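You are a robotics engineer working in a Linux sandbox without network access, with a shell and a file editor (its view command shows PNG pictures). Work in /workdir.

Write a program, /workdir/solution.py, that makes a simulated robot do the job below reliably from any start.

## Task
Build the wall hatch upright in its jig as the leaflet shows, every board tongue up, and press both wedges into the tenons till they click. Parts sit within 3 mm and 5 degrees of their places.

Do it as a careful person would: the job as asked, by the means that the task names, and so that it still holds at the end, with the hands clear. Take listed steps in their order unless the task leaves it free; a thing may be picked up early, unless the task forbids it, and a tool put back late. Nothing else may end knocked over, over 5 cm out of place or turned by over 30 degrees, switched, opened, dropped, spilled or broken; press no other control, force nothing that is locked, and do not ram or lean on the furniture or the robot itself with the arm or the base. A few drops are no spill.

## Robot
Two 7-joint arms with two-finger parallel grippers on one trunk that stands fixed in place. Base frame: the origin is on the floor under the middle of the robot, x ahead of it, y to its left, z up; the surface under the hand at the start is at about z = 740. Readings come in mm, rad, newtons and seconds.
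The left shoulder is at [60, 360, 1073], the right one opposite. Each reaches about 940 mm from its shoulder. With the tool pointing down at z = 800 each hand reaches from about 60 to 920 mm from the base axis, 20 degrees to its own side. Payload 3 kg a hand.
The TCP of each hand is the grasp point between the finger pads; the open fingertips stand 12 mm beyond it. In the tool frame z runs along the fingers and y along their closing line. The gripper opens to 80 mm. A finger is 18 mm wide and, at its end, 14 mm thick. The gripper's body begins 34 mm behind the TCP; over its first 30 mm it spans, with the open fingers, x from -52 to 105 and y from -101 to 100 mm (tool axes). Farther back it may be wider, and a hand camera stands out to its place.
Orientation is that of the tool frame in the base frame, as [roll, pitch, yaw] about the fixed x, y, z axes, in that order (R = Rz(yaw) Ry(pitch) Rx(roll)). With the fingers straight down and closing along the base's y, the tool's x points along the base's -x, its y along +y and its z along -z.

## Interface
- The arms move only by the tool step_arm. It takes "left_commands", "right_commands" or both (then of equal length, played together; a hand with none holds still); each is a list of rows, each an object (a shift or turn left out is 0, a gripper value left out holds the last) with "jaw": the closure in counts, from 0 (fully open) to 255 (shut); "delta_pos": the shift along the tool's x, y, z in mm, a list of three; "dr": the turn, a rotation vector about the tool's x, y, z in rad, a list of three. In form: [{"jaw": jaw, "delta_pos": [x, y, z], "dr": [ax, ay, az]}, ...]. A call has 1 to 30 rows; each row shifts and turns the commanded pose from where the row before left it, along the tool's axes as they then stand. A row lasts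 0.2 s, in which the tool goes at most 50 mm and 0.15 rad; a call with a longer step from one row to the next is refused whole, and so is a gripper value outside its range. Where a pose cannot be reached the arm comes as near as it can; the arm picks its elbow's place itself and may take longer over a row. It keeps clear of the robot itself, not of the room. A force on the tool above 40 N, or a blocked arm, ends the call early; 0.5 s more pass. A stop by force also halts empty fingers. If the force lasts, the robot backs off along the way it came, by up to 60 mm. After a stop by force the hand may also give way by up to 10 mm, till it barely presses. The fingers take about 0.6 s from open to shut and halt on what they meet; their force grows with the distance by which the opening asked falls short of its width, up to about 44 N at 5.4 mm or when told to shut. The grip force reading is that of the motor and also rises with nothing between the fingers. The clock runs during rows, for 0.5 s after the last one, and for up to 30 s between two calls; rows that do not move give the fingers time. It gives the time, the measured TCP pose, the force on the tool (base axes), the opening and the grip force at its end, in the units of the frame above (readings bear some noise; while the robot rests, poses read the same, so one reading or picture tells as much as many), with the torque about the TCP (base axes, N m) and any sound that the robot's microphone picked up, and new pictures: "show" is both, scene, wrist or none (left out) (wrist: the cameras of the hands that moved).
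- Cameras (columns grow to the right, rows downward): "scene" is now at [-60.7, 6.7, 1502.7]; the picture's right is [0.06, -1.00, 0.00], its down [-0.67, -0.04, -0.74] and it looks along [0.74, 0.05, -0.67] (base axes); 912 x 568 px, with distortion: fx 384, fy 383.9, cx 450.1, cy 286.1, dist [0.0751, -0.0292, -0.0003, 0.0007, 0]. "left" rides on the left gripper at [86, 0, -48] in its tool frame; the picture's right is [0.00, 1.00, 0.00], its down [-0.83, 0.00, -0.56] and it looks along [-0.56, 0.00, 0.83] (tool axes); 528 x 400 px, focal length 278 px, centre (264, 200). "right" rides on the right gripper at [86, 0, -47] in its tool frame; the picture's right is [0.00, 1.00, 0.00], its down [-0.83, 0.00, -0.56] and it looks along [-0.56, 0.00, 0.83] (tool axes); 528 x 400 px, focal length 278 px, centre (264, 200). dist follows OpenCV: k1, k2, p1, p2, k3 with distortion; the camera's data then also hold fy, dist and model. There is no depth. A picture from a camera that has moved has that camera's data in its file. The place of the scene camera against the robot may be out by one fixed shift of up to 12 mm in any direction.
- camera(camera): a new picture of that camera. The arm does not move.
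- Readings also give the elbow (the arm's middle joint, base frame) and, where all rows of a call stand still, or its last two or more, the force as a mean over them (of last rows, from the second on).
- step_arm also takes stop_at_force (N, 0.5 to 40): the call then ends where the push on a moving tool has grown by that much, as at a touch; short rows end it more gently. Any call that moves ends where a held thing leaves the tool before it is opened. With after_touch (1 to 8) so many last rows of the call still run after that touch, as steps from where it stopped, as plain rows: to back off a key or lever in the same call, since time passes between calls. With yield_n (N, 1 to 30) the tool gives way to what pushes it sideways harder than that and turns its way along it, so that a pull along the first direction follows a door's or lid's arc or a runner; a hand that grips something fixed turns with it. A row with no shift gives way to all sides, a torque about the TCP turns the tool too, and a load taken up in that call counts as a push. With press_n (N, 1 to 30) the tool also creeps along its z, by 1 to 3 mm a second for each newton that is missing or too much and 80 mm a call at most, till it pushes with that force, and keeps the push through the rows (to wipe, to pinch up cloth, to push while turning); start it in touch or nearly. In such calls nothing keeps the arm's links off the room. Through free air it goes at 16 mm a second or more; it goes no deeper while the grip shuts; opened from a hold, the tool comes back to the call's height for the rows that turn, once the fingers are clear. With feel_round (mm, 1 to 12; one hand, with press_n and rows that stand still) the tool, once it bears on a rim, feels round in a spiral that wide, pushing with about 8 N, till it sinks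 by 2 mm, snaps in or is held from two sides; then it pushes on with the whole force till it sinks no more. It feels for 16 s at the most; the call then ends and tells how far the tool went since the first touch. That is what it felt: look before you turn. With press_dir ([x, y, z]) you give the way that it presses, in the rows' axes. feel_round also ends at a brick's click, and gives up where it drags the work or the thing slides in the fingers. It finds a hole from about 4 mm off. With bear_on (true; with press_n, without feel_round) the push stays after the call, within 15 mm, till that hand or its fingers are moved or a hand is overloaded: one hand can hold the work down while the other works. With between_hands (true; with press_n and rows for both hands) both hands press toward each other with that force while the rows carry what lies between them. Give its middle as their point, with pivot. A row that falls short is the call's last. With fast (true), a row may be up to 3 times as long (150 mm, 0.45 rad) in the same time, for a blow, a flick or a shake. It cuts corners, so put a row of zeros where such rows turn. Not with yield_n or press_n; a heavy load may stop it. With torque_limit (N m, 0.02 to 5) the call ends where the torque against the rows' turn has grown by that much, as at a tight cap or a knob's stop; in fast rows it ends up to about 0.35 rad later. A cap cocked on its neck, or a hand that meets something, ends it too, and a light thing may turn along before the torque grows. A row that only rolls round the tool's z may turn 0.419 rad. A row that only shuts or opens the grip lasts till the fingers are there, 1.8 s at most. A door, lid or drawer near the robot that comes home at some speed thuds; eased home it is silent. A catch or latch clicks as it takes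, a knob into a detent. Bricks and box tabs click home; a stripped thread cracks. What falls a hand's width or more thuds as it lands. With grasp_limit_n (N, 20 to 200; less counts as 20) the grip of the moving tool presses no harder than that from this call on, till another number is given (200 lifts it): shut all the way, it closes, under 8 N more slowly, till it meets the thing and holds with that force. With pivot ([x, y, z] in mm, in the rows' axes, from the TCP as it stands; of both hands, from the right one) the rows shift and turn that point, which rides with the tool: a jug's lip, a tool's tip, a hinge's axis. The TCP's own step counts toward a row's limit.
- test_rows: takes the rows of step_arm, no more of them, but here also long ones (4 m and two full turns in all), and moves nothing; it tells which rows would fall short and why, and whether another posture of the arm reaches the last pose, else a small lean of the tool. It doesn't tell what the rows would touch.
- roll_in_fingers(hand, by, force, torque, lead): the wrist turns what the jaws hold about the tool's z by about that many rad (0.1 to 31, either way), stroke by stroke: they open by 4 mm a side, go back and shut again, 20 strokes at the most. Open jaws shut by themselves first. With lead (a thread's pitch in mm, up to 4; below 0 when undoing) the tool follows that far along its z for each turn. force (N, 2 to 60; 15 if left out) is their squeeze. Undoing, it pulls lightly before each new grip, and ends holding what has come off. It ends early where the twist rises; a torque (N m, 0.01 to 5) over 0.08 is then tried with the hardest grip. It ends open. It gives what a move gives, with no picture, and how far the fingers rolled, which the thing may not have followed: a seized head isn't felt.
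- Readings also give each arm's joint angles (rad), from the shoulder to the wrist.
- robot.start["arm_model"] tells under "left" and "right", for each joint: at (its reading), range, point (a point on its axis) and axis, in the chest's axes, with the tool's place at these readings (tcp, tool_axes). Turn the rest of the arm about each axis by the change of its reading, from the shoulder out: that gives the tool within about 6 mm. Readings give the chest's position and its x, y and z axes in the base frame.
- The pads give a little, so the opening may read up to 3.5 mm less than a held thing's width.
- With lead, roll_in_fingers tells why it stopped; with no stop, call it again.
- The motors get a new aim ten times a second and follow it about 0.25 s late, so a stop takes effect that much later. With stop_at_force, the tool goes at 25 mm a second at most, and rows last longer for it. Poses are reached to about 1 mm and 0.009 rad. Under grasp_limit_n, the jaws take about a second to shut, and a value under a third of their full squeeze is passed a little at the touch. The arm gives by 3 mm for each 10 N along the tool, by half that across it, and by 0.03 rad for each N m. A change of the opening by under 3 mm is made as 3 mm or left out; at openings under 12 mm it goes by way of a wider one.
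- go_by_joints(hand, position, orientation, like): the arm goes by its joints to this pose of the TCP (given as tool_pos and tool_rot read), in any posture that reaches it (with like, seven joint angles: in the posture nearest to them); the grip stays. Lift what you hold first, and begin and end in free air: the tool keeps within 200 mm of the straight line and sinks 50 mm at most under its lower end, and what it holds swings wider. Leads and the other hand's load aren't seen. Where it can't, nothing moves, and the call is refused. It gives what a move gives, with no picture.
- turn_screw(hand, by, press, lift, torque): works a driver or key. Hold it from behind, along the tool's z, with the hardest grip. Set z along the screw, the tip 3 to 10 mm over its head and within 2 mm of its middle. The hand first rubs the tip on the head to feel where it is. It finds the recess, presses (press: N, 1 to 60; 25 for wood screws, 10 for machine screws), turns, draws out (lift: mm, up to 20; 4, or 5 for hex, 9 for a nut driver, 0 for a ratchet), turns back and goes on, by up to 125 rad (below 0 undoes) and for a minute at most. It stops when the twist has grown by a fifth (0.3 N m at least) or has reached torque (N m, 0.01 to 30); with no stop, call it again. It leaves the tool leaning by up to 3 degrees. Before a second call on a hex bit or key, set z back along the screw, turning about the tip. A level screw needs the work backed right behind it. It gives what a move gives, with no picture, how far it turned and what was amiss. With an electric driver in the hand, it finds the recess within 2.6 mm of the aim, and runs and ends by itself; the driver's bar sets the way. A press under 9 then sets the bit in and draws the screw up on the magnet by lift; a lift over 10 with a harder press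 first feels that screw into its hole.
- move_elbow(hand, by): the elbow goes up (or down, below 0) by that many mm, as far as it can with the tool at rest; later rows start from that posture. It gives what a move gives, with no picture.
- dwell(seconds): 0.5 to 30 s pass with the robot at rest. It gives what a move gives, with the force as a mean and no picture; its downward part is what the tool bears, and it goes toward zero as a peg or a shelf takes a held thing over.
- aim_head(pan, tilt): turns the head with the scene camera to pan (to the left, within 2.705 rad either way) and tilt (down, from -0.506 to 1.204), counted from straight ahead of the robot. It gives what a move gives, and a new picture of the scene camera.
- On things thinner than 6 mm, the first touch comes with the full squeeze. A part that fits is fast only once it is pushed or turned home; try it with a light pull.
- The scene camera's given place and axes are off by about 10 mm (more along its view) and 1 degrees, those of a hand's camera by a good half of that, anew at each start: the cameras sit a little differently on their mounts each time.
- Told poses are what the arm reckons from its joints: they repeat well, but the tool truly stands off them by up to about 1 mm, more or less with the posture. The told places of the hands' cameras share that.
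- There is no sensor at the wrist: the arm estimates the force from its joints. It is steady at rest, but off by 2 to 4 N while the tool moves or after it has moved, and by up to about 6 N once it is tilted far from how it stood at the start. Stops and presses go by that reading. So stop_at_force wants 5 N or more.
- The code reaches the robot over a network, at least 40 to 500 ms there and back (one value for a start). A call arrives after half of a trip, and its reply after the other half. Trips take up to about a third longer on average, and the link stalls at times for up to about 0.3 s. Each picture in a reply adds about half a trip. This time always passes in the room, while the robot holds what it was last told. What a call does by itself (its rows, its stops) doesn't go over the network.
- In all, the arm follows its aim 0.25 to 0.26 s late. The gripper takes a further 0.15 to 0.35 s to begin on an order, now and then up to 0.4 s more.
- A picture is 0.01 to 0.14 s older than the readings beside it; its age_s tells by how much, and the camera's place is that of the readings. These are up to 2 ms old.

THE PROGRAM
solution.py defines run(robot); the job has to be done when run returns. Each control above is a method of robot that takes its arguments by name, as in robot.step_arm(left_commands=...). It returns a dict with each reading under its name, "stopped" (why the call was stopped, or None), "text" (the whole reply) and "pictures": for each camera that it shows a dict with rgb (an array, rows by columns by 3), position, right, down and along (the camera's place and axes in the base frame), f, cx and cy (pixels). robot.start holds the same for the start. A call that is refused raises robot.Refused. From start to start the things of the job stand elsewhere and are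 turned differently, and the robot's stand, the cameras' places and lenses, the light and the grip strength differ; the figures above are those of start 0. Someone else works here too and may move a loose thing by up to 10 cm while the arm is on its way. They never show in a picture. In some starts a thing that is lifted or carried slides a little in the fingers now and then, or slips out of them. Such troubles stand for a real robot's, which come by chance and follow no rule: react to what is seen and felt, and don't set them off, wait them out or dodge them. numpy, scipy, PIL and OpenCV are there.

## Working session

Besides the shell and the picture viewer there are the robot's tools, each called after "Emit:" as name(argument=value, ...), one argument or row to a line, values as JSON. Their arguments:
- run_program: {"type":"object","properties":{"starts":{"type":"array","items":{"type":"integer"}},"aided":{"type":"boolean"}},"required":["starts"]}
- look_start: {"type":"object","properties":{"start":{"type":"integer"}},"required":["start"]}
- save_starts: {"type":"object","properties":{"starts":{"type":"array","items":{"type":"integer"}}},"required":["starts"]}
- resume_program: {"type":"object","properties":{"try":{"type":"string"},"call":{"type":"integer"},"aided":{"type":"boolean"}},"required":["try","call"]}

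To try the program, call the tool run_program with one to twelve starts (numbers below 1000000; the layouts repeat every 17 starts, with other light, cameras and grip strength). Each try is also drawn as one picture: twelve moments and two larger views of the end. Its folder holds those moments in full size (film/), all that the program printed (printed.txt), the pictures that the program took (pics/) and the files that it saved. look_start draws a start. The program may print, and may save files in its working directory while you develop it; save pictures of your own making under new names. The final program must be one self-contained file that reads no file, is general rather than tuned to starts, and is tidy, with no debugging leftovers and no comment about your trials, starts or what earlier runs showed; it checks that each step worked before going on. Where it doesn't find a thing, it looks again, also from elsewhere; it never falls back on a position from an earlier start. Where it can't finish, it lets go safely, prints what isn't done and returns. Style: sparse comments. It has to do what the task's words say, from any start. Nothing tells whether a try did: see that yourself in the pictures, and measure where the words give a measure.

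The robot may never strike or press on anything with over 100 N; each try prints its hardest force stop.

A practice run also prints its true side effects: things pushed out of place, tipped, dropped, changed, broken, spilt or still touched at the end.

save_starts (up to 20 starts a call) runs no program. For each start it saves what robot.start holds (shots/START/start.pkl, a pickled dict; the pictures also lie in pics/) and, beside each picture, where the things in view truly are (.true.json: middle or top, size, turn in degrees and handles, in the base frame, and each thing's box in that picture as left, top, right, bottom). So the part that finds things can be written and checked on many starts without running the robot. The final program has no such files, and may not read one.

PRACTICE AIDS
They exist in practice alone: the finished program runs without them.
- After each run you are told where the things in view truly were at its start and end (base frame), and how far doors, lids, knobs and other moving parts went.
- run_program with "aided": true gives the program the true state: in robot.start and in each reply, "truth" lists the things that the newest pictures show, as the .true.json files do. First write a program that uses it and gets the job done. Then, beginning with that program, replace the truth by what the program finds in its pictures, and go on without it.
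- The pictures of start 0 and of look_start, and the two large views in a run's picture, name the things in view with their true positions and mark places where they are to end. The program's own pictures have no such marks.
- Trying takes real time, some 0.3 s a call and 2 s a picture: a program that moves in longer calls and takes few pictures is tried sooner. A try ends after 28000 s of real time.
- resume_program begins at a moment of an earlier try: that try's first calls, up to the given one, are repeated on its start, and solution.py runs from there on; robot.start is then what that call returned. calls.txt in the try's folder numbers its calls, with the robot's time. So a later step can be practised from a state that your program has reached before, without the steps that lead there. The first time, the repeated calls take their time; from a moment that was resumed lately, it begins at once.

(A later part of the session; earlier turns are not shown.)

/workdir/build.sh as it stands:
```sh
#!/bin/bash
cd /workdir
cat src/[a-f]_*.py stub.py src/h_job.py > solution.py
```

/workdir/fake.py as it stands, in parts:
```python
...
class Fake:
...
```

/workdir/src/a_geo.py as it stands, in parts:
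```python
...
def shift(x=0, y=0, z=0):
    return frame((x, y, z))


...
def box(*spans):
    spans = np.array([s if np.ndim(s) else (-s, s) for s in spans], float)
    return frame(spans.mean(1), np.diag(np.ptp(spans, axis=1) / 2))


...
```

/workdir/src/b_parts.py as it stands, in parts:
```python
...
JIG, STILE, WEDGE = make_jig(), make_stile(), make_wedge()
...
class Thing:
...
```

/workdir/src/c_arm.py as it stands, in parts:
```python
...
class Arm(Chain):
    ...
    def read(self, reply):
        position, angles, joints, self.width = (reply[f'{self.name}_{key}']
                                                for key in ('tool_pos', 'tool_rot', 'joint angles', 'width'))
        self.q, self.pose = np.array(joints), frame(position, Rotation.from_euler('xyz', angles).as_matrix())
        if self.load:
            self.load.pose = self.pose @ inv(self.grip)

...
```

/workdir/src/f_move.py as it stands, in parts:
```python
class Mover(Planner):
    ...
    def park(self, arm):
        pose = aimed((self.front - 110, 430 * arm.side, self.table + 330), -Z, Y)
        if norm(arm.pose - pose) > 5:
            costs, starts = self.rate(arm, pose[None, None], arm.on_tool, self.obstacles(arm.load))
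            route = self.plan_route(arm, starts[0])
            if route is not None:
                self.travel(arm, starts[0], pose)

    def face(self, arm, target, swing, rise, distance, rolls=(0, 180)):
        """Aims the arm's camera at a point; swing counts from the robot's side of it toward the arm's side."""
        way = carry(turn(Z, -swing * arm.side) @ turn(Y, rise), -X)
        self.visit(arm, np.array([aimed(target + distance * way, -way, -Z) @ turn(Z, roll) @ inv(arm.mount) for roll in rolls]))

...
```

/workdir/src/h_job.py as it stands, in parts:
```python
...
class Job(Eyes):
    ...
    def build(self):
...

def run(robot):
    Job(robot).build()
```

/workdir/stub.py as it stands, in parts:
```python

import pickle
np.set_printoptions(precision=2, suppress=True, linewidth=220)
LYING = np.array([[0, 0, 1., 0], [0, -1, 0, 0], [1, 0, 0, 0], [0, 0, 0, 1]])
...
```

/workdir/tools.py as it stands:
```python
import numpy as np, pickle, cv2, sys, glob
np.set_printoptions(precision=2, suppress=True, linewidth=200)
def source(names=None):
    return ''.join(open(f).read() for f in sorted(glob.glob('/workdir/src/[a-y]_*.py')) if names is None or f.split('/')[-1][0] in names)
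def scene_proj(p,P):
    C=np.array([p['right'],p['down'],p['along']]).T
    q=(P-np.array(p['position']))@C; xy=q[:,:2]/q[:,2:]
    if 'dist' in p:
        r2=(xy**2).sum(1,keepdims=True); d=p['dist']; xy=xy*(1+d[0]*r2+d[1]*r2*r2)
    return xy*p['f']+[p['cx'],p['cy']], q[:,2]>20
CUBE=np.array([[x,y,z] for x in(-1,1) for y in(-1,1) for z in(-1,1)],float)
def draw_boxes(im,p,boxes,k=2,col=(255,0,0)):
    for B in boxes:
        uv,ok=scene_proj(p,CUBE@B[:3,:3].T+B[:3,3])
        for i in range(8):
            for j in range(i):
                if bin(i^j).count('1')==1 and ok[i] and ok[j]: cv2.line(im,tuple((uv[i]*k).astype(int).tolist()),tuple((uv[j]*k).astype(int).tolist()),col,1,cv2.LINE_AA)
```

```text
29 48.1 l J [520.6 349.8 895.8] [-0.2  0.3 -0.1] w 80.0 [0.3, 1.1, -0.9] [-0.04  0.21 -0.08  2.27  0.52  1.08  0.25] dq 0.04 
30 50.4 l J [633.2 473.3 976.1] [-0.2  0.4 -0.2] w 80.0 [-2.4, 2.2, -0.6] [-0.23  0.23 -0.21  2.25  1.63  1.11  0.72] dq 0.01 
Traceback (most recent call last):
  File "solution.py", line 904, in run
    Job(robot).build()
    ~~~~~~~~~~~~~~~~^^
  File "solution.py", line 883, in build
    self.survey()
    ~~~~~~~~~~~^^
  File "solution.py", line 723, in survey
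    self.face(a, np.array([1110, 390, 870.]), 0, 25, 300, (0,)); self.shot(a.name, 'leaflet')
    ~~~~~~~~~^^^^^^^^^^^^^^^^^^^^^^^^^^^^^^^^^^^^^^^^^^^^^^^^^^
  File "solution.py", line 655, in face
    self.visit(arm, np.array([aimed(target + distance * way, -way, -Z) @ turn(Z, roll) @ inv(arm.mount) for roll in rolls]))
    ~~~~~~~~~~^^^^^^^^^^^^^^^^^^^^^^^^^^^^^^^^^^^^^^^^^^^^^^^^^^^^^^^^^^^^^^^^^^^^^^^^^^^^^^^^^^^^^^^^^^^^^^^^^^^^^^^^^^^^^^
  File "solution.py", line 641, in visit
    raise Trouble(f'the {arm.name} arm can not get there')
<run_path>.Trouble: the left arm can not get there

start 11: the program crashed; ended at 47 s after 31 calls; force stops 0; side effects: none; picture: runs/013_start11/film.png
truly, at the start (base frame, mm): tongued rail middle [748.0, 196.0, 760.0], turned -1.0 degrees; grooved rail middle [740.0, 424.0, 757.0], turned -4.0 degrees; grooved stile middle [760.0, 269.0, 753.0], turned -94.0 degrees; grooved stile middle [740.0, 342.0, 753.0], turned -87.0 degrees; pale hatch board middle [645.0, -305.0, 769.0], turned -90.0 degrees; pale hatch board middle [695.0, -305.0, 769.0], turned -90.0 degrees; pale hatch board middle [795.0, -305.0, 769.0], turned -90.0 degrees; pale hatch board middle [845.0, -305.0, 769.0], turned -90.0 degrees; slotted hatch board middle [745.0, -305.0, 769.0], turned -90.0 degrees; pale hatch board middle [895.0, -305.0, 769.0], turned -90.0 degrees; tenon wedge middle [660.0, 25.0, 765.0], turned -90.0 degrees; tenon wedge middle [660.0, -25.0, 765.0], turned -90.0 degrees
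truly, at the end (base frame, mm): tongued rail middle [748.0, 196.0, 760.0], turned -1.0 degrees; grooved rail middle [740.0, 424.0, 757.0], turned -4.0 degrees; grooved stile middle [760.0, 269.0, 753.0], turned -94.0 degrees; grooved stile middle [740.0, 342.0, 753.0], turned -87.0 degrees; pale hatch board middle [645.0, -305.0, 769.0], turned -90.0 degrees; pale hatch board middle [695.0, -305.0, 769.0], turned -90.0 degrees; pale hatch board middle [795.0, -305.0, 769.0], turned -90.0 degrees; pale hatch board middle [845.0, -305.0, 769.0], turned -90.0 degrees; slotted hatch board middle [745.0, -305.0, 769.0], turned -90.0 degrees; pale hatch board middle [895.0, -305.0, 769.0], turned -90.0 degrees; tenon wedge middle [660.0, 25.0, 765.0], turned -90.0 degrees; tenon wedge middle [660.0, -25.0, 765.0], turned -90.0 degrees
0 [0.4, -0.4, -0.6] [ 0.47  0.7   0.05  1.37 -0.05  1.06  0.54] dq 0.01 
15 23.7 l J [729.9  43.3 951.5] [ 0.5 -0.6  0.4] w 80.0 [3.4, 0.2, 1.0] [0.26 0.57 0.16 1.71 0.78 0.54 1.25] dq 0.02 
17 26.2 l J [630.1   1.8 868.5] [0.7 0.3 0.1] w 80.0 [0.3, -0.6, 1.6] [ 0.53  0.64  0.06  1.67 -0.15  0.88  0.46] dq 0.01 
18 28.2 l J [642.3  15.3 891.1] [ 0.2 -0.  -0.3] w 80.0 [-3.8, 1.4, 2.2] [ 0.8   0.72 -0.06  1.63 -1.07  1.21 -0.33] dq 0.03 
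19 29.7 l J [620.8 -77.4 865.6] [-0.1 -0.2  0.4] w 80.0 [-3.8, 1.7, 2.2] [ 0.91  0.84 -0.01  1.64 -1.63  1.28 -0.68] dq 0.01 
21 32.4 l J [ 687.2  229.4 1046.1] [-0.3  0.  -0.1] w 80.0 [-1.1, -0.4, 2.8] [ 0.14  0.14 -0.03  2.2  -1.05  0.08 -2.01] dq 0.04 
23 35.1 l J [ 688.   379.7 1046.3] [0.5 0.3 0.1] w 80.0 [-1.2, 0.3, 1.5] [-0.27  0.1   0.26  2.35  0.18 -0.08 -3.35] dq 0.02 
25 37.7 l J [602.3 225.7 940.9] [0.7 0.2 0.1] w 80.0 [-1.5, 1.2, 1.3] [ 0.1   0.14  0.16  2.33 -0.76  0.48 -2.02] dq 0.03 
26 40.4 l J [608.9 196.3 977.1] [-0.2  0.2  0.3] w 80.0 [-2.9, 1.2, 1.9] [ 0.37  0.18  0.15  2.32 -1.71  1.03 -0.7 ] dq 0.04 
28 42.8 l J [524.1 344.3 900.7] [ 0.2  0.1 -0.5] w 80.0 [-0.3, -0.7, 0.0] [ 0.15  0.2   0.05  2.29 -0.6   1.06 -0.22] dq 0.02 
29 45.1 l J [520.3 348.1 896.5] [-0.2  0.1 -0.2] w 80.0 [4.5, 0.7, 0.7] [-0.09  0.21 -0.04  2.28  0.51  1.08  0.25] dq 0.06 
30 47.3 l J [632.6 472.  977. ] [0.2 0.3 0.2] w 80.0 [3.5, 1.6, 2.1] [-0.27  0.23 -0.18  2.25  1.62  1.11  0.73] dq 0.04 
Traceback (most recent call last):
  File "solution.py", line 904, in run
    Job(robot).build()
    ~~~~~~~~~~~~~~~~^^
  File "solution.py", line 883, in build
    self.survey()
    ~~~~~~~~~~~^^
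  File "solution.py", line 723, in survey
    self.face(a, np.array([1110, 390, 870.]), 0, 25, 300, (0,)); self.shot(a.name, 'leaflet')
    ~~~~~~~~~^^^^^^^^^^^^^^^^^^^^^^^^^^^^^^^^^^^^^^^^^^^^^^^^^^
  File "solution.py", line 655, in face
    self.visit(arm, np.array([aimed(target + distance * way, -way, -Z) @ turn(Z, roll) @ inv(arm.mount) for roll in rolls]))
    ~~~~~~~~~~^^^^^^^^^^^^^^^^^^^^^^^^^^^^^^^^^^^^^^^^^^^^^^^^^^^^^^^^^^^^^^^^^^^^^^^^^^^^^^^^^^^^^^^^^^^^^^^^^^^^^^^^^^^^^^
  File "solution.py", line 641, in visit
    raise Trouble(f'the {arm.name} arm can not get there')
<run_path>.Trouble: the left arm can not get there

start 12: the program crashed; ended at 52 s after 30 calls; force stops 0; side effects: none; picture: runs/013_start12/film.png
truly, at the start (base frame, mm): tongued rail middle [810.0, 206.0, 760.0], turned 3.0 degrees; grooved rail middle [747.0, 406.0, 757.0], turned 2.0 degrees; grooved stile middle [756.0, 269.0, 753.0], turned -93.0 degrees; grooved stile middle [765.0, 334.0, 753.0], turned -89.0 degrees; pale hatch board middle [645.0, -305.0, 769.0], turned -90.0 degrees; pale hatch board middle [695.0, -305.0, 769.0], turned -90.0 degrees; pale hatch board middle [795.0, -305.0, 769.0], turned -90.0 degrees; pale hatch board middle [845.0, -305.0, 769.0], turned -90.0 degrees; slotted hatch board middle [745.0, -305.0, 769.0], turned -90.0 degrees; pale hatch board middle [895.0, -305.0, 769.0], turned -90.0 degrees; tenon wedge middle [660.0, 25.0, 765.0], turned -90.0 degrees; tenon wedge middle [660.0, -25.0, 765.0], turned -90.0 degrees
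truly, at the end (base frame, mm): tongued rail middle [810.0, 206.0, 760.0], turned 3.0 degrees; grooved rail middle [747.0, 406.0, 757.0], turned 2.0 degrees; grooved stile middle [756.0, 269.0, 753.0], turned -93.0 degrees; grooved stile middle [765.0, 334.0, 753.0], turned -89.0 degrees; pale hatch board middle [645.0, -305.0, 769.0], turned -90.0 degrees; pale hatch board middle [695.0, -305.0, 769.0], turned -90.0 degrees; pale hatch board middle [795.0, -305.0, 769.0], turned -90.0 degrees; pale hatch board middle [845.0, -305.0, 769.0], turned -90.0 degrees; slotted hatch board middle [745.0, -305.0, 769.0], turned -90.0 degrees; pale hatch board middle [895.0, -305.0, 769.0], turned -90.0 degrees; tenon wedge middle [660.0, 25.0, 765.0], turned -90.0 degrees; tenon wedge middle [660.0, -25.0, 765.0], turned -90.0 degrees
7  0.7   0.06  1.37 -0.05  1.06  0.54] dq 0.01 
14 25.1 l J [729.1  44.4 950.4] [ 0.1 -0.1 -0.3] w 79.9 [0.8, -0.7, -0.7] [0.26 0.57 0.16 1.71 0.78 0.55 1.26] dq 0.02 
16 28.0 l J [629.4   1.7 868.2] [ 0.3 -0.3 -0.2] w 79.9 [-0.3, -1.2, -0.5] [ 0.53  0.64  0.06  1.67 -0.15  0.89  0.46] dq 0.01 
17 30.2 l J [642.5  14.7 891. ] [ 0.3 -0.5 -0.2] w 79.9 [-1.3, -2.0, -2.4] [ 0.78  0.72 -0.04  1.63 -1.09  1.22 -0.32] dq 0.01 
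18 31.8 l J [621.  -78.  864.7] [ 0.1 -0.3  0.1] w 79.9 [0.7, -2.5, -3.9] [ 0.92  0.84 -0.01  1.63 -1.62  1.28 -0.68] dq 0.02 
20 34.8 l J [ 686.8  229.  1045.5] [-0.1  0.1 -0.2] w 79.9 [0.0, -2.4, -2.2] [ 0.15  0.14 -0.04  2.2  -1.05  0.08 -2.01] dq 0.02 
22 37.8 l J [ 687.1  379.2 1045.6] [ 0.2  0.3 -0.1] w 79.9 [1.0, -2.1, -3.3] [-0.29  0.1   0.29  2.35  0.2  -0.08 -3.36] dq 0.03 
24 41.0 l J [600.8 224.5 940.3] [-0.  -0.   0.1] w 79.9 [0.7, -0.9, -1.0] [ 0.13  0.14  0.13  2.33 -0.74  0.47 -2.04] dq 0.07 
25 43.7 l J [609.1 194.8 976.5] [ 0.  -0.7  0.3] w 79.9 [0.9, -1.3, -2.8] [ 0.41  0.18  0.11  2.31 -1.7   1.03 -0.7 ] dq 0.01 
27 46.4 l J [524.6 344.3 900.8] [ 0.7 -0.2 -0. ] w 79.9 [0.5, -0.5, -0.4] [ 0.18  0.2   0.02  2.29 -0.59  1.06 -0.23] dq 0.02 
28 48.8 l J [520.4 348.1 896. ] [ 0.5 -0.2 -0. ] w 79.9 [0.1, -0.7, 0.8] [-0.06  0.21 -0.07  2.27  0.51  1.09  0.26] dq 0.05 
29 51.4 l J [631.2 471.7 975.9] [-0.6  0.1 -0.3] w 79.9 [1.6, -1.9, -2.9] [-0.24  0.23 -0.2   2.25  1.63  1.12  0.72] dq 0.03 
Traceback (most recent call last):
  File "solution.py", line 904, in run
    Job(robot).build()
    ~~~~~~~~~~~~~~~~^^
  File "solution.py", line 883, in build
    self.survey()
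    ~~~~~~~~~~~^^
  File "solution.py", line 723, in survey
    self.face(a, np.array([1110, 390, 870.]), 0, 25, 300, (0,)); self.shot(a.name, 'leaflet')
    ~~~~~~~~~^^^^^^^^^^^^^^^^^^^^^^^^^^^^^^^^^^^^^^^^^^^^^^^^^^
  File "solution.py", line 655, in face
    self.visit(arm, np.array([aimed(target + distance * way, -way, -Z) @ turn(Z, roll) @ inv(arm.mount) for roll in rolls]))
    ~~~~~~~~~~^^^^^^^^^^^^^^^^^^^^^^^^^^^^^^^^^^^^^^^^^^^^^^^^^^^^^^^^^^^^^^^^^^^^^^^^^^^^^^^^^^^^^^^^^^^^^^^^^^^^^^^^^^^^^^
  File "solution.py", line 641, in visit
    raise Trouble(f'the {arm.name} arm can not get there')
<run_path>.Trouble: the left arm can not get there

start 13: the program crashed; ended at 52 s after 31 calls; force stops 0; side effects: none; picture: runs/013_start13/film.png
truly, at the start (base frame, mm): tongued rail middle [765.0, 216.0, 760.0], turned 2.0 degrees; grooved rail middle [736.0, 433.0, 757.0], turned -6.0 degrees; grooved stile middle [784.0, 280.0, 753.0], turned -91.0 degrees; grooved stile middle [765.0, 346.0, 753.0], turned -92.0 degrees; pale hatch board middle [645.0, -305.0, 769.0], turned -90.0 degrees; pale hatch board middle [695.0, -305.0, 769.0], turned -90.0 degrees; pale hatch board middle [795.0, -305.0, 769.0], turned -90.0 degrees; pale hatch board middle [845.0, -305.0, 769.0], turned -90.0 degrees; slotted hatch board middle [745.0, -305.0, 769.0], turned -90.0 degrees; pale hatch board middle [895.0, -305.0, 769.0], turned -90.0 degrees; tenon wedge middle [660.0, 25.0, 765.0], turned -90.0 degrees; tenon wedge middle [660.0, -25.0, 765.0], turned -90.0 degrees
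truly, at the end (base frame, mm): tongued rail middle [765.0, 216.0, 760.0], turned 2.0 degrees; grooved rail middle [736.0, 433.0, 757.0], turned -6.0 degrees; grooved stile middle [784.0, 280.0, 753.0], turned -91.0 degrees; grooved stile middle [765.0, 346.0, 753.0], turned -92.0 degrees; pale hatch board middle [645.0, -305.0, 769.0], turned -90.0 degrees; pale hatch board middle [695.0, -305.0, 769.0], turned -90.0 degrees; pale hatch board middle [795.0, -305.0, 769.0], turned -90.0 degrees; pale hatch board middle [845.0, -305.0, 769.0], turned -90.0 degrees; slotted hatch board middle [745.0, -305.0, 769.0], turned -90.0 degrees; pale hatch board middle [895.0, -305.0, 769.0], turned -90.0 degrees; tenon wedge middle [660.0, 25.0, 765.0], turned -90.0 degrees; tenon wedge middle [660.0, -25.0, 765.0], turned -90.0 degrees; leaflet middle [1046.0, 385.0, 873.0], turned -88.0 degrees
 [ 0.48  0.7   0.05  1.36 -0.04  1.07  0.54] dq 0.01 
15 25.7 l J [731.   43.9 951.7] [ 0.5 -0.5  0.1] w 80.0 [0.0, 0.9, -0.5] [0.26 0.57 0.15 1.7  0.78 0.55 1.25] dq 0.02 
17 28.6 l J [629.8   2.6 868.3] [-0.5 -0.4 -0.6] w 80.0 [0.1, 0.1, -0.4] [ 0.53  0.64  0.06  1.67 -0.15  0.89  0.46] dq 0.01 
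18 30.8 l J [642.2  15.9 891.3] [ 0.3 -0.7 -0.4] w 80.0 [-0.4, -0.6, 0.1] [ 0.8   0.72 -0.06  1.63 -1.08  1.22 -0.32] dq 0.03 
19 32.4 l J [619.7 -76.7 865.1] [-0.3 -0.4  0.1] w 80.0 [0.8, -0.2, -0.1] [ 0.92  0.84 -0.01  1.63 -1.62  1.29 -0.68] dq 0.01 
21 35.6 l J [ 686.8  231.3 1046.2] [-0.2  0.7  0. ] w 80.0 [0.9, -0.7, -0.4] [ 0.14  0.14 -0.04  2.2  -1.07  0.08 -1.99] dq 0.03 
23 38.6 l J [ 687.7  380.8 1046.1] [ 0.7  0.2 -0.1] w 80.0 [0.6, -0.9, 0.6] [-0.26  0.1   0.25  2.35  0.14 -0.08 -3.31] dq 0.03 
25 41.7 l J [600.8 228.2 941.1] [-0.5  0.   0.5] w 80.0 [0.9, 0.1, 0.2] [ 0.13  0.14  0.12  2.34 -0.77  0.47 -2.01] dq 0.06 
26 44.4 l J [607.7 196.7 976.7] [-0.3 -0.1  0. ] w 80.0 [-0.3, 0.0, -0.5] [ 0.4   0.17  0.12  2.32 -1.71  1.04 -0.69] dq 0.01 
28 47.1 l J [522.1 346.  900.8] [-0.5  0.1 -0. ] w 80.0 [1.1, 1.2, -0.2] [ 0.18  0.2   0.02  2.29 -0.59  1.07 -0.22] dq 0.02 
29 49.5 l J [519.5 348.7 895.9] [-0.3 -0.2 -0.2] w 80.0 [-0.2, 1.1, -0.2] [-0.06  0.21 -0.06  2.28  0.51  1.08  0.26] dq 0.05 
30 52.0 l J [632.6 472.9 976.7] [-0.3 -0.   0. ] w 80.0 [-0.5, -1.8, -0.3] [-0.24  0.23 -0.21  2.25  1.64  1.11  0.72] dq 0.02 
Traceback (most recent call last):
  File "solution.py", line 904, in run
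    Job(robot).build()
    ~~~~~~~~~~~~~~~~^^
  File "solution.py", line 883, in build
    self.survey()
    ~~~~~~~~~~~^^
  File "solution.py", line 723, in survey
    self.face(a, np.array([1110, 390, 870.]), 0, 25, 300, (0,)); self.shot(a.name, 'leaflet')
    ~~~~~~~~~^^^^^^^^^^^^^^^^^^^^^^^^^^^^^^^^^^^^^^^^^^^^^^^^^^
  File "solution.py", line 655, in face
    self.visit(arm, np.array([aimed(target + distance * way, -way, -Z) @ turn(Z, roll) @ inv(arm.mount) for roll in rolls]))
    ~~~~~~~~~~^^^^^^^^^^^^^^^^^^^^^^^^^^^^^^^^^^^^^^^^^^^^^^^^^^^^^^^^^^^^^^^^^^^^^^^^^^^^^^^^^^^^^^^^^^^^^^^^^^^^^^^^^^^^^^
  File "solution.py", line 641, in visit
    raise Trouble(f'the {arm.name} arm can not get there')
<run_path>.Trouble: the left arm can not get there
```

```bash
cd /workdir && python - <<'EOF'
s=open('stub.py').read()
s=s.replace("import pickle\n","""import pickle, builtins
_log = open('log.txt', 'w', buffering=1)
def print(*a):
    builtins.print(*a, file=_log)
    if str(a[0]).startswith(('lost', 'MOVED', 'END')): builtins.print(*a)
""")
s=s.replace("self.face(a, np.array([1110, 390, 870.]), 0, 25, 300, (0,))","self.face(a, np.array([1046, 390, 870.]), 0, 25, 290, (0, 180))")
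s=s.replace("np.set_printoptions","np.set_printoptions")
open('stub.py','w').write(s)
s=open('src/h_job.py').read()
s=s.replace("""def run(robot):
    Job(robot).build()""","""def run(robot):
    try:
        Job(robot).build()
    except Trouble as trouble:
        print('END', trouble)""")
open('src/h_job.py','w').write(s)
EOF
cat > t3.py <<'EOF'
from fake import *
import fake; fake.t0=time.time()
r=Fake(1); self=Job(r); self.jig=Thing(JIG, shift(785, 0, 752))
self.fixtures = [box((self.front, 1300), 900, (self.table, self.table + 60))]
c = self.jig.middle
for a in self.arms: self.park(a)
for a in self.arms:
    for v in ((0, 80, 330, (0,)), (55, 42, 320, (0,)), (0, 55, 300, (180,)), (0, 75, 300, (90, 270)), (-25, 45, 300, (0,))):
        try: self.face(a, c, *v)
        except Trouble as t: print(v, t)
    for y, v in ((230, (0, 80, 400, (0,))), (380, (0, 80, 400, (0,))), (320, (-35, 55, 400, (0,))), (320, (45, 55, 400, (0,)))):
        try: self.face(a, c + Y * y * a.side, *v)
        except Trouble as t: print(v, t)
    if a.side > 0: self.face(a, np.array([1046, 390, 870.]), 0, 25, 290, (0, 180)); print(a.pose)
    self.park(a)
EOF
python t3.py; ./build.sh
```

```text
[[ -0.86   0.     0.51 880.96]
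 [  0.     1.    -0.   388.87]
 [ -0.51  -0.    -0.86 995.25]
 [  0.     0.     0.     1.  ]]
```

Emit:
run_program(
  starts=[2,3,4,5,6,7,8,9,10,11,12,13],
  aided=true,
)

```text
start 2: the program ran to its end; ended at 369 s after 216 calls; force stops 0; side effects: wj clad2 is still touched; picture: runs/014_start2/film.png
truly, at the start (base frame, mm): tongued rail middle [792.0, 208.0, 760.0], turned -3.0 degrees; grooved rail middle [812.0, 453.0, 757.0], turned 14.0 degrees; grooved stile middle [785.0, 274.0, 753.0], turned -90.0 degrees; grooved stile middle [832.0, 360.0, 753.0], turned -85.0 degrees; pale hatch board middle [645.0, -305.0, 769.0], turned -90.0 degrees; pale hatch board middle [695.0, -305.0, 769.0], turned -90.0 degrees; pale hatch board middle [795.0, -305.0, 769.0], turned -90.0 degrees; pale hatch board middle [845.0, -305.0, 769.0], turned -90.0 degrees; slotted hatch board middle [745.0, -305.0, 769.0], turned -90.0 degrees; pale hatch board middle [895.0, -305.0, 769.0], turned -90.0 degrees; tenon wedge middle [660.0, 25.0, 765.0], turned -90.0 degrees; tenon wedge middle [660.0, -25.0, 765.0], turned -90.0 degrees
truly, at the end (base frame, mm): tongued rail middle [785.0, 0.0, 772.0], turned -90.0 degrees; grooved rail middle [812.0, 453.0, 757.0], turned 14.0 degrees; grooved stile middle [785.0, 112.0, 897.0], turned -90.0 degrees; grooved stile middle [785.0, -112.0, 897.0], turned 89.0 degrees; pale hatch board middle [785.0, 1.0, 843.0], turned 90.0 degrees; pale hatch board middle [785.0, 0.0, 807.0], turned 90.0 degrees; pale hatch board middle [829.0, -297.0, 1090.0], turned 150.0 degrees; pale hatch board middle [845.0, -305.0, 769.0], turned -90.0 degrees; slotted hatch board middle [745.0, -305.0, 769.0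], turned -90.0 degrees; pale hatch board middle [895.0, -305.0, 769.0], turned -90.0 degrees; tenon wedge middle [660.0, 25.0, 765.0], turned -90.0 degrees; tenon wedge middle [660.0, -25.0, 765.0], turned -90.0 degrees; leaflet middle [1128.0, 318.0, 873.0], turned -93.0 degrees
END a move of the right arm was refused: it found no way there; nothing moved

start 3: the program ran to its end; ended at 182 s after 106 calls; force stops 0; side effects: none; picture: runs/014_start3/film.png
truly, at the start (base frame, mm): tongued rail middle [733.0, 212.0, 760.0], turned -4.0 degrees; grooved rail middle [752.0, 451.0, 757.0], turned -10.0 degrees; grooved stile middle [771.0, 276.0, 753.0], turned -90.0 degrees; grooved stile middle [766.0, 364.0, 753.0], turned -92.0 degrees; pale hatch board middle [645.0, -305.0, 769.0], turned -90.0 degrees; pale hatch board middle [695.0, -305.0, 769.0], turned -90.0 degrees; pale hatch board middle [795.0, -305.0, 769.0], turned -90.0 degrees; pale hatch board middle [845.0, -305.0, 769.0], turned -90.0 degrees; slotted hatch board middle [745.0, -305.0, 769.0], turned -90.0 degrees; pale hatch board middle [895.0, -305.0, 769.0], turned -90.0 degrees; tenon wedge middle [660.0, 25.0, 765.0], turned -90.0 degrees; tenon wedge middle [660.0, -25.0, 765.0], turned -90.0 degrees
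truly, at the end (base frame, mm): tongued rail middle [733.0, 213.0, 760.0], turned -4.0 degrees; grooved rail middle [752.0, 451.0, 757.0], turned -10.0 degrees; grooved stile middle [771.0, 276.0, 753.0], turned -90.0 degrees; grooved stile middle [766.0, 364.0, 753.0], turned -92.0 degrees; pale hatch board middle [645.0, -305.0, 769.0], turned -90.0 degrees; pale hatch board middle [695.0, -305.0, 769.0], turned -90.0 degrees; pale hatch board middle [795.0, -305.0, 769.0], turned -90.0 degrees; pale hatch board middle [845.0, -305.0, 769.0], turned -90.0 degrees; slotted hatch board middle [745.0, -305.0, 769.0], turned -90.0 degrees; pale hatch board middle [895.0, -305.0, 769.0], turned -90.0 degrees; tenon wedge middle [660.0, 25.0, 765.0], turned -90.0 degrees; tenon wedge middle [660.0, -25.0, 765.0], turned -90.0 degrees
lost track of a tongued rail
END DROPPED

start 4: the program ran to its end; ended at 395 s after 205 calls; force stops 0; side effects: wj clad2 is still touched; picture: runs/014_start4/film.png
truly, at the start (base frame, mm): tongued rail middle [738.0, 192.0, 760.0], turned 14.0 degrees; grooved rail middle [758.0, 421.0, 757.0], turned 9.0 degrees; grooved stile middle [748.0, 279.0, 753.0], turned -87.0 degrees; grooved stile middle [778.0, 351.0, 753.0], turned -90.0 degrees; pale hatch board middle [645.0, -305.0, 769.0], turned -90.0 degrees; pale hatch board middle [695.0, -305.0, 769.0], turned -90.0 degrees; pale hatch board middle [795.0, -305.0, 769.0], turned -90.0 degrees; pale hatch board middle [845.0, -305.0, 769.0], turned -90.0 degrees; slotted hatch board middle [745.0, -305.0, 769.0], turned -90.0 degrees; pale hatch board middle [895.0, -305.0, 769.0], turned -90.0 degrees; tenon wedge middle [660.0, 25.0, 765.0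], turned -90.0 degrees; tenon wedge middle [660.0, -25.0, 765.0], turned -90.0 degrees
truly, at the end (base frame, mm): tongued rail middle [785.0, 0.0, 772.0], turned -90.0 degrees; grooved rail middle [758.0, 421.0, 757.0], turned 9.0 degrees; grooved stile middle [785.0, 112.0, 897.0], turned -90.0 degrees; grooved stile middle [785.0, -112.0, 897.0], turned 90.0 degrees; pale hatch board middle [785.0, 1.0, 843.0], turned 90.0 degrees; pale hatch board middle [786.0, 0.0, 807.0], turned 90.0 degrees; pale hatch board middle [849.0, -274.0, 1117.0], turned 134.0 degrees; pale hatch board middle [845.0, -305.0, 769.0], turned -90.0 degrees; slotted hatch board middle [745.0, -305.0, 769.0], turned -90.0 degrees; pale hatch board middle [895.0, -305.0, 769.0], turned -90.0 degrees; tenon wedge middle [660.0, 25.0, 765.0], turned -90.0 degrees; tenon wedge middle [660.0, -25.0, 765.0], turned -90.0 degrees; leaflet middle [1048.0, 310.0, 873.0], turned -87.0 degrees
END a move of the right arm was refused: it found no way there; nothing moved

start 5: the program ran to its end; ended at 249 s after 155 calls; force stops 0; side effects: wj clad1 is still touched; picture: runs/014_start5/film.png
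truly, at the start (base frame, mm): tongued rail middle [794.0, 198.0, 760.0], turned 2.0 degrees; grooved rail middle [735.0, 427.0, 757.0], turned 13.0 degrees; grooved stile middle [780.0, 264.0, 753.0], turned -92.0 degrees; grooved stile middle [781.0, 324.0, 753.0], turned -91.0 degrees; pale hatch board middle [645.0, -305.0, 769.0], turned -90.0 degrees; pale hatch board middle [695.0, -305.0, 769.0], turned -90.0 degrees; pale hatch board middle [795.0, -305.0, 769.0], turned -90.0 degrees; pale hatch board middle [845.0, -305.0, 769.0], turned -90.0 degrees; slotted hatch board middle [745.0, -305.0, 769.0], turned -90.0 degrees; pale hatch board middle [895.0, -305.0, 769.0], turned -90.0 degrees; tenon wedge middle [660.0, 25.0, 765.0], turned -90.0 degrees; tenon wedge middle [660.0, -25.0, 765.0], turned -90.0 degrees
truly, at the end (base frame, mm): tongued rail middle [785.0, 0.0, 772.0], turned -90.0 degrees; grooved rail middle [735.0, 427.0, 757.0], turned 13.0 degrees; grooved stile middle [785.0, 112.0, 897.0], turned -90.0 degrees; grooved stile middle [785.0, -112.0, 897.0], turned 90.0 degrees; pale hatch board middle [645.0, -305.0, 769.0], turned -90.0 degrees; pale hatch board middle [800.0, -198.0, 1156.0], turned -157.0 degrees; pale hatch board middle [795.0, -305.0, 769.0], turned -90.0 degrees; pale hatch board middle [845.0, -305.0, 769.0], turned -90.0 degrees; slotted hatch board middle [745.0, -305.0, 769.0], turned -90.0 degrees; pale hatch board middle [895.0, -305.0, 769.0], turned -90.0 degrees; tenon wedge middle [660.0, 25.0, 765.0], turned -90.0 degrees; tenon wedge middle [660.0, -25.0, 765.0], turned -90.0 degrees
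END a move of the right arm was refused: it found no way there; nothing moved

start 6: the program ran to its end; ended at 282 s after 158 calls; force stops 0; side effects: wj stile1 is still touched; picture: runs/014_start6/film.png
truly, at the start (base frame, mm): tongued rail middle [787.0, 224.0, 760.0], turned -1.0 degrees; grooved rail middle [787.0, 427.0, 757.0], turned 8.0 degrees; grooved stile middle [778.0, 282.0, 753.0], turned -92.0 degrees; grooved stile middle [790.0, 354.0, 753.0], turned -87.0 degrees; pale hatch board middle [645.0, -305.0, 769.0], turned -90.0 degrees; pale hatch board middle [695.0, -305.0, 769.0], turned -90.0 degrees; pale hatch board middle [795.0, -305.0, 769.0], turned -90.0 degrees; pale hatch board middle [845.0, -305.0, 769.0], turned -90.0 degrees; slotted hatch board middle [745.0, -305.0, 769.0], turned -90.0 degrees; pale hatch board middle [895.0, -305.0, 769.0], turned -90.0 degrees; tenon wedge middle [660.0, 25.0, 765.0], turned -90.0 degrees; tenon wedge middle [660.0, -25.0, 765.0], turned -90.0 degrees
truly, at the end (base frame, mm): tongued rail middle [785.0, 0.0, 772.0], turned -90.0 degrees; grooved stile middle [785.0, 112.0, 897.0], turned -90.0 degrees; grooved stile middle [785.0, -113.0, 930.0], turned 90.0 degrees; pale hatch board middle [645.0, -305.0, 769.0], turned -90.0 degrees; pale hatch board middle [695.0, -305.0, 769.0], turned -90.0 degrees; pale hatch board middle [795.0, -305.0, 769.0], turned -90.0 degrees; pale hatch board middle [845.0, -305.0, 769.0], turned -90.0 degrees; slotted hatch board middle [745.0, -305.0, 769.0], turned -90.0 degrees; pale hatch board middle [895.0, -305.0, 769.0], turned -90.0 degrees; tenon wedge middle [660.0, 25.0, 765.0], turned -90.0 degrees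; tenon wedge middle [660.0, -25.0, 765.0], turned -90.0 degrees
END the right stile does not go in

start 7: the program ran to its end; ended at 711 s after 357 calls; force stops 0; side effects: none; picture: runs/014_start7/film.png
truly, at the start (base frame, mm): tongued rail middle [742.0, 194.0, 760.0], turned 1.0 degrees; grooved rail middle [736.0, 415.0, 757.0], turned 8.0 degrees; grooved stile middle [822.0, 261.0, 753.0], turned -95.0 degrees; grooved stile middle [761.0, 345.0, 753.0], turned -89.0 degrees; pale hatch board middle [645.0, -305.0, 769.0], turned -90.0 degrees; pale hatch board middle [695.0, -305.0, 769.0], turned -90.0 degrees; pale hatch board middle [795.0, -305.0, 769.0], turned -90.0 degrees; pale hatch board middle [845.0, -305.0, 769.0], turned -90.0 degrees; slotted hatch board middle [745.0, -305.0, 769.0], turned -90.0 degrees; pale hatch board middle [895.0, -305.0, 769.0], turned -90.0 degrees; tenon wedge middle [660.0, 25.0, 765.0], turned -90.0 degrees; tenon wedge middle [660.0, -25.0, 765.0], turned -90.0 degrees
truly, at the end (base frame, mm): tongued rail middle [785.0, 0.0, 772.0], turned -90.0 degrees; grooved rail middle [785.0, 0.0, 1020.0], turned 90.0 degrees; grooved stile middle [785.0, -112.0, 896.0], turned 90.0 degrees; grooved stile middle [785.0, 112.0, 896.0], turned -90.0 degrees; pale hatch board middle [785.0, -1.0, 843.0], turned 90.0 degrees; pale hatch board middle [785.0, -1.0, 807.0], turned 90.0 degrees; pale hatch board middle [785.0, 0.0, 879.0], turned 90.0 degrees; pale hatch board middle [785.0, 0.0, 915.0], turned -90.0 degrees; slotted hatch board middle [785.0, 0.0, 951.0], turned 90.0 degrees; pale hatch board middle [785.0, 0.0, 987.0], turned -90.0 degrees; tenon wedge middle [785.0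, 116.0, 1036.0], turned -90.0 degrees; tenon wedge middle [785.0, -116.0, 1036.0], turned -90.0 degrees

start 8: the program ran to its end; ended at 186 s after 107 calls; force stops 0; side effects: none; picture: runs/014_start8/film.png
truly, at the start (base frame, mm): tongued rail middle [787.0, 197.0, 760.0], turned 1.0 degrees; grooved rail middle [809.0, 436.0, 757.0], turned 7.0 degrees; grooved stile middle [791.0, 263.0, 753.0], turned -84.0 degrees; grooved stile middle [778.0, 352.0, 753.0], turned -85.0 degrees; pale hatch board middle [645.0, -305.0, 769.0], turned -90.0 degrees; pale hatch board middle [695.0, -305.0, 769.0], turned -90.0 degrees; pale hatch board middle [795.0, -305.0, 769.0], turned -90.0 degrees; pale hatch board middle [845.0, -305.0, 769.0], turned -90.0 degrees; slotted hatch board middle [745.0, -305.0, 769.0], turned -90.0 degrees; pale hatch board middle [895.0, -305.0, 769.0], turned -90.0 degrees; tenon wedge middle [660.0, 25.0, 765.0], turned -90.0 degrees; tenon wedge middle [660.0, -25.0, 765.0], turned -90.0 degrees
truly, at the end (base frame, mm): tongued rail middle [782.0, 198.0, 760.0], turned 1.0 degrees; grooved rail middle [809.0, 436.0, 757.0], turned 7.0 degrees; grooved stile middle [791.0, 263.0, 753.0], turned -84.0 degrees; grooved stile middle [778.0, 352.0, 753.0], turned -85.0 degrees; pale hatch board middle [645.0, -305.0, 769.0], turned -90.0 degrees; pale hatch board middle [695.0, -305.0, 769.0], turned -90.0 degrees; pale hatch board middle [795.0, -305.0, 769.0], turned -90.0 degrees; pale hatch board middle [845.0, -305.0, 769.0], turned -90.0 degrees; slotted hatch board middle [745.0, -305.0, 769.0], turned -90.0 degrees; pale hatch board middle [895.0, -305.0, 769.0], turned -90.0 degrees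; tenon wedge middle [660.0, 25.0, 765.0], turned -90.0 degrees; tenon wedge middle [660.0, -25.0, 765.0], turned -90.0 degrees
lost track of a tongued rail
END DROPPED

start 9: the program ran to its end; ended at 203 s after 98 calls; force stops 0; side effects: wj stile0 is still touched; picture: runs/014_start9/film.png
truly, at the start (base frame, mm): tongued rail middle [788.0, 226.0, 760.0], turned -1.0 degrees; grooved rail middle [778.0, 432.0, 757.0], turned 11.0 degrees; grooved stile middle [787.0, 281.0, 753.0], turned -92.0 degrees; grooved stile middle [757.0, 337.0, 753.0], turned -89.0 degrees; pale hatch board middle [645.0, -305.0, 769.0], turned -90.0 degrees; pale hatch board middle [695.0, -305.0, 769.0], turned -90.0 degrees; pale hatch board middle [795.0, -305.0, 769.0], turned -90.0 degrees; pale hatch board middle [845.0, -305.0, 769.0], turned -90.0 degrees; slotted hatch board middle [745.0, -305.0, 769.0], turned -90.0 degrees; pale hatch board middle [895.0, -305.0, 769.0], turned -90.0 degrees; tenon wedge middle [660.0, 25.0, 765.0], turned -90.0 degrees; tenon wedge middle [660.0, -25.0, 765.0], turned -90.0 degrees
truly, at the end (base frame, mm): tongued rail middle [785.0, 0.0, 772.0], turned -90.0 degrees; grooved rail middle [778.0, 432.0, 757.0], turned 11.0 degrees; grooved stile middle [785.0, 112.0, 944.0], turned -90.0 degrees; grooved stile middle [757.0, 338.0, 753.0], turned -89.0 degrees; tenon wedge middle [660.0, 25.0, 765.0], turned -90.0 degrees; leaflet middle [1083.0, 346.0, 873.0], turned -79.0 degrees
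END a move of the right arm was refused: it found no way there; nothing moved

start 10: the program ran to its end; ended at 227 s after 132 calls; force stops 0; side effects: none; picture: runs/014_start10/film.png
truly, at the start (base frame, mm): tongued rail middle [734.0, 207.0, 760.0], turned 4.0 degrees; grooved rail middle [780.0, 441.0, 757.0], turned -17.0 degrees; grooved stile middle [733.0, 277.0, 753.0], turned -87.0 degrees; grooved stile middle [738.0, 346.0, 753.0], turned -90.0 degrees; pale hatch board middle [645.0, -305.0, 769.0], turned -90.0 degrees; pale hatch board middle [695.0, -305.0, 769.0], turned -90.0 degrees; pale hatch board middle [795.0, -305.0, 769.0], turned -90.0 degrees; pale hatch board middle [845.0, -305.0, 769.0], turned -90.0 degrees; slotted hatch board middle [745.0, -305.0, 769.0], turned -90.0 degrees; pale hatch board middle [895.0, -305.0, 769.0], turned -90.0 degrees; tenon wedge middle [660.0, 25.0, 765.0], turned -90.0 degrees; tenon wedge middle [660.0, -25.0, 765.0], turned -90.0 degrees
truly, at the end (base frame, mm): tongued rail middle [785.0, 0.0, 772.0], turned -90.0 degrees; grooved rail middle [780.0, 441.0, 757.0], turned -17.0 degrees; grooved stile middle [936.0, 190.0, 753.0], turned -112.0 degrees; grooved stile middle [738.0, 346.0, 753.0], turned -90.0 degrees; pale hatch board middle [645.0, -305.0, 769.0], turned -90.0 degrees; pale hatch board middle [695.0, -305.0, 769.0], turned -90.0 degrees; pale hatch board middle [795.0, -305.0, 769.0], turned -90.0 degrees; pale hatch board middle [845.0, -305.0, 769.0], turned -90.0 degrees; slotted hatch board middle [745.0, -305.0, 769.0], turned -90.0 degrees; pale hatch board middle [895.0, -305.0, 769.0], turned -90.0 degrees; tenon wedge middle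 [660.0, 25.0, 765.0], turned -90.0 degrees; tenon wedge middle [660.0, -25.0, 765.0], turned -90.0 degrees
lost track of a stile
END DROPPED

start 11: the program ran to its end; ended at 207 s after 129 calls; force stops 0; side effects: none; picture: runs/014_start11/film.png
truly, at the start (base frame, mm): tongued rail middle [748.0, 196.0, 760.0], turned -1.0 degrees; grooved rail middle [740.0, 424.0, 757.0], turned -4.0 degrees; grooved stile middle [760.0, 269.0, 753.0], turned -94.0 degrees; grooved stile middle [740.0, 342.0, 753.0], turned -87.0 degrees; pale hatch board middle [645.0, -305.0, 769.0], turned -90.0 degrees; pale hatch board middle [695.0, -305.0, 769.0], turned -90.0 degrees; pale hatch board middle [795.0, -305.0, 769.0], turned -90.0 degrees; pale hatch board middle [845.0, -305.0, 769.0], turned -90.0 degrees; slotted hatch board middle [745.0, -305.0, 769.0], turned -90.0 degrees; pale hatch board middle [895.0, -305.0, 769.0], turned -90.0 degrees; tenon wedge middle [660.0, 25.0, 765.0], turned -90.0 degrees; tenon wedge middle [660.0, -25.0, 765.0], turned -90.0 degrees
truly, at the end (base frame, mm): tongued rail middle [785.0, 0.0, 772.0], turned -90.0 degrees; grooved rail middle [740.0, 424.0, 757.0], turned -4.0 degrees; grooved stile middle [760.0, 269.0, 753.0], turned -94.0 degrees; grooved stile middle [740.0, 320.0, 761.0], turned -86.0 degrees; pale hatch board middle [645.0, -305.0, 769.0], turned -90.0 degrees; pale hatch board middle [695.0, -305.0, 769.0], turned -90.0 degrees; pale hatch board middle [795.0, -305.0, 769.0], turned -90.0 degrees; pale hatch board middle [845.0, -305.0, 769.0], turned -90.0 degrees; slotted hatch board middle [745.0, -305.0, 769.0], turned -90.0 degrees; pale hatch board middle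 [895.0, -305.0, 769.0], turned -90.0 degrees; tenon wedge middle [660.0, 25.0, 765.0], turned -90.0 degrees; tenon wedge middle [660.0, -25.0, 765.0], turned -90.0 degrees
lost track of a stile
END DROPPED

start 12: the program ran to its end; ended at 203 s after 118 calls; force stops 0; side effects: wj stile1 is still touched; picture: runs/014_start12/film.png
truly, at the start (base frame, mm): tongued rail middle [810.0, 206.0, 760.0], turned 3.0 degrees; grooved rail middle [747.0, 406.0, 757.0], turned 2.0 degrees; grooved stile middle [756.0, 269.0, 753.0], turned -93.0 degrees; grooved stile middle [765.0, 334.0, 753.0], turned -89.0 degrees; pale hatch board middle [645.0, -305.0, 769.0], turned -90.0 degrees; pale hatch board middle [695.0, -305.0, 769.0], turned -90.0 degrees; pale hatch board middle [795.0, -305.0, 769.0], turned -90.0 degrees; pale hatch board middle [845.0, -305.0, 769.0], turned -90.0 degrees; slotted hatch board middle [745.0, -305.0, 769.0], turned -90.0 degrees; pale hatch board middle [895.0, -305.0, 769.0], turned -90.0 degrees; tenon wedge middle [660.0, 25.0, 765.0], turned -90.0 degrees; tenon wedge middle [660.0, -25.0, 765.0], turned -90.0 degrees
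truly, at the end (base frame, mm): tongued rail middle [785.0, 0.0, 772.0], turned -90.0 degrees; grooved rail middle [747.0, 406.0, 757.0], turned 2.0 degrees; grooved stile middle [785.0, 112.0, 897.0], turned -90.0 degrees; grooved stile middle [629.0, 5.0, 989.0], turned -168.0 degrees; pale hatch board middle [645.0, -305.0, 769.0], turned -90.0 degrees; pale hatch board middle [695.0, -305.0, 769.0], turned -90.0 degrees; pale hatch board middle [795.0, -305.0, 769.0], turned -90.0 degrees; pale hatch board middle [845.0, -305.0, 769.0], turned -90.0 degrees; slotted hatch board middle [745.0, -305.0, 769.0], turned -90.0 degrees; pale hatch board middle [895.0, -305.0, 769.0], turned -90.0 degrees; tenon wedge middle [660.0, 25.0, 765.0], turned -90.0 degrees; tenon wedge middle [660.0, -25.0, 765.0], turned -90.0 degrees
END no free way for the right arm

start 13: the program ran to its end; ended at 537 s after 293 calls; force stops 0; side effects: wj rail top is still touched; picture: runs/014_start13/film.png
truly, at the start (base frame, mm): tongued rail middle [765.0, 216.0, 760.0], turned 2.0 degrees; grooved rail middle [736.0, 433.0, 757.0], turned -6.0 degrees; grooved stile middle [784.0, 280.0, 753.0], turned -91.0 degrees; grooved stile middle [765.0, 346.0, 753.0], turned -92.0 degrees; pale hatch board middle [645.0, -305.0, 769.0], turned -90.0 degrees; pale hatch board middle [695.0, -305.0, 769.0], turned -90.0 degrees; pale hatch board middle [795.0, -305.0, 769.0], turned -90.0 degrees; pale hatch board middle [845.0, -305.0, 769.0], turned -90.0 degrees; slotted hatch board middle [745.0, -305.0, 769.0], turned -90.0 degrees; pale hatch board middle [895.0, -305.0, 769.0], turned -90.0 degrees; tenon wedge middle [660.0, 25.0, 765.0],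 turned -90.0 degrees; tenon wedge middle [660.0, -25.0, 765.0], turned -90.0 degrees
truly, at the end (base frame, mm): tongued rail middle [785.0, 0.0, 772.0], turned -90.0 degrees; grooved rail middle [898.0, 337.0, 1107.0], turned 88.0 degrees; grooved stile middle [785.0, -112.0, 896.0], turned 89.0 degrees; grooved stile middle [785.0, 112.0, 896.0], turned -90.0 degrees; pale hatch board middle [785.0, 0.0, 843.0], turned 90.0 degrees; pale hatch board middle [785.0, 0.0, 807.0], turned 90.0 degrees; pale hatch board middle [785.0, 1.0, 879.0], turned 90.0 degrees; pale hatch board middle [785.0, 0.0, 915.0], turned -90.0 degrees; slotted hatch board middle [785.0, 0.0, 951.0], turned 90.0 degrees; pale hatch board middle [785.0, 0.0, 987.0], turned -90.0 degrees; tenon wedge middle [660.0, 25.0, 765.0], turned -90.0 degrees; tenon wedge middle [660.0, -25.0, 765.0], turned -90.0 degrees; leaflet middle [1046.0, 385.0, 873.0], turned -88.0 degrees
END a move of the left arm was refused: it found no way there; nothing moved
```

```bash
cd /workdir; cat > lg.sh <<'EOF'
#!/bin/bash
# lg.sh rundir : compact log
sed -E 's/ +/ /g; s/\[ /[/g' $1/log.txt | cut -c1-${2:-190}
EOF
chmod +x lg.sh; for s in 2 4 5 9 13; do echo "== $s"; ./lg.sh runs/014_start$s | tail -5; tail -1 runs/014_start$s/calls.txt | cut -c1-400; done
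```

```text
== 2
213 363.0 r s [794.9 -298.9 775.4] [-0.1 0.1 0.4] w 11.6 [-0.6, -0.8, 2.3] [0.17 1.02 -0.05 1.26 -0.28 0.92 -1.25] 
214 364.8 r s [794.7 -298.5 829.8] [-0.3 0.5 -0.2] w 11.6 [-0.7, -0.9, -1.3] [0.16 0.91 -0.04 1.3 -0.28 0.98 -1.27] 
215 368.4 r J [831.6 -299.9 1098.4] [-0. 0.3 -0.3] w 11.6 [-0.6, -0.8, -1.7] [0.22 0.69 -0.23 1.03 0.15 1.27 0.51] dq 0.06 
216 368.4 r J [831.6 -299.9 1098.4] [61. -256.9 -75.7] w 11.6 [-0.6, -0.8, -1.7] [0.22 0.69 -0.23 1.03 0.15 1.27 0.51] dq 1.46 
END a move of the right arm was refused: it found no way there; nothing moved
215 368.4 s go_by_joints
== 4
202 389.2 r s [794.3 -299.3 829.6] [-0.7 -0.3 -0.4] w 11.6 [-0.9, -0.6, -1.0] [0.14 0.91 -0.01 1.31 -0.3 0.98 -1.26] 
203 392.1 r J [837.1 -292.8 972.5] [-0.2 0.1 -0.3] w 11.6 [-1.2, -0.6, 0.6] [0.23 0.79 -0.15 1.19 -0.15 1.06 -0.2 ] dq 0.01 
204 394.6 r J [849.7 -276.9 1125.7] [-0. -0.2 0.1] w 11.6 [-2.0, -1.6, -0.2] [0.33 0.68 -0.3 1.07 0.01 1.13 0.87] dq 0.05 
205 394.6 r J [849.7 -276.9 1125.7] [118.2 -290. -47.2] w 11.6 [-2.0, -1.6, -0.2] [0.33 0.68 -0.3 1.07 0.01 1.13 0.87] dq 1.00 
END a move of the right arm was refused: it found no way there; nothing moved
204 394.6 s go_by_joints
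== 5
152 244.7 r s [694.5 -304.9 775.1] [-0.5 0.1 0.1] w 11.5 [0.2, 0.2, -0.2] [0.2 0.73 -0.08 1.8 -0.33 0.67 -1.16] 
153 246.5 r s [695. -304.5 830.2] [0. 0.5 0.2] w 11.5 [0.6, -0.1, -2.7] [0.19 0.62 -0.07 1.83 -0.32 0.75 -1.19] 
154 249.3 r J [795.9 -198.5 1161.4] [0.1 0.1 0.7] w 11.5 [-0.4, 0.3, -2.7] [0.3 0.37 -0.09 1.49 0. 0.82 -0.12] dq 0.04 
155 249.3 r J [795.9 -198.5 1161.4] [70.7 -229. 80.3] w 11.5 [-0.4, 0.3, -2.7] [0.3 0.37 -0.09 1.49 0. 0.82 -0.12] dq 1.91 
END a move of the right arm was refused: it found no way there; nothing moved
154 249.3 s go_by_joints
== 9
95 198.1 l J [782. 111.2 942.6] [-0.5 -0.8 0.1] w 33.8 [0.9, 1.6, 4.5] [0.54 0.66 -0.14 1.81 -2.61 0.93 -0.25] dq 0.00 
96 200.3 r J [469.8 -7.9 787.8] [-1.4 0.5 -0.9] w 80.0 [0.7, 0.7, -0.2] [0.2 0.57 0.44 2.43 -0.04 -0.17 -0.14] dq 0.02 
97 202.6 r J [345.1 5.6 656.1] [-0.5 -0.8 -0.6] w 80.0 [0.0, 0.6, 1.4] [0.65 0.82 0.26 2.12 -0.88 0.65 -0.18] dq 0.01 
98 202.6 r J [345.1 5.6 656.1] [-94.5 -69.1 -39.4] w 80.0 [0.0, 0.6, 1.4] [0.65 0.82 0.26 2.12 -0.88 0.65 -0.18] dq 0.83 
END a move of the right arm was refused: it found no way there; nothing moved
97 202.6 s go_by_joints
== 13
290 531.4 r J [671.8 -349.8 1147. ] [-0.3 0.1 0.1] w 23.5 [-1.1, 0.2, -0.3] [0.15 0.07 -0.15 1.82 0.05 1.11 0.56] dq 0.03 
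291 533.5 r J [489.8 -429.6 1070. ] [-0.2 0.4 0. ] w 23.5 [0.2, 1.1, 0.7] [-0.03 -0.34 -0.12 2.43 -0.05 1.04 -0.13] dq 0.01 
292 537.1 l J [896.9 358.3 1120.9] [0.2 -0.3 0.6] w 25.8 [0.1, 0.3, -1.0] [0.03 0.93 -0.09 0.61 0.12 1.26 1.38] dq 0.05 
293 537.1 l J [896.9 358.3 1120.9] [111.9 333.3 42.9] w 25.8 [0.1, 0.3, -1.0] [0.03 0.93 -0.09 0.61 0.12 1.26 1.38] dq 0.50 
END a move of the left arm was refused: it found no way there; nothing moved
292 537.1 s go_by_joints
```

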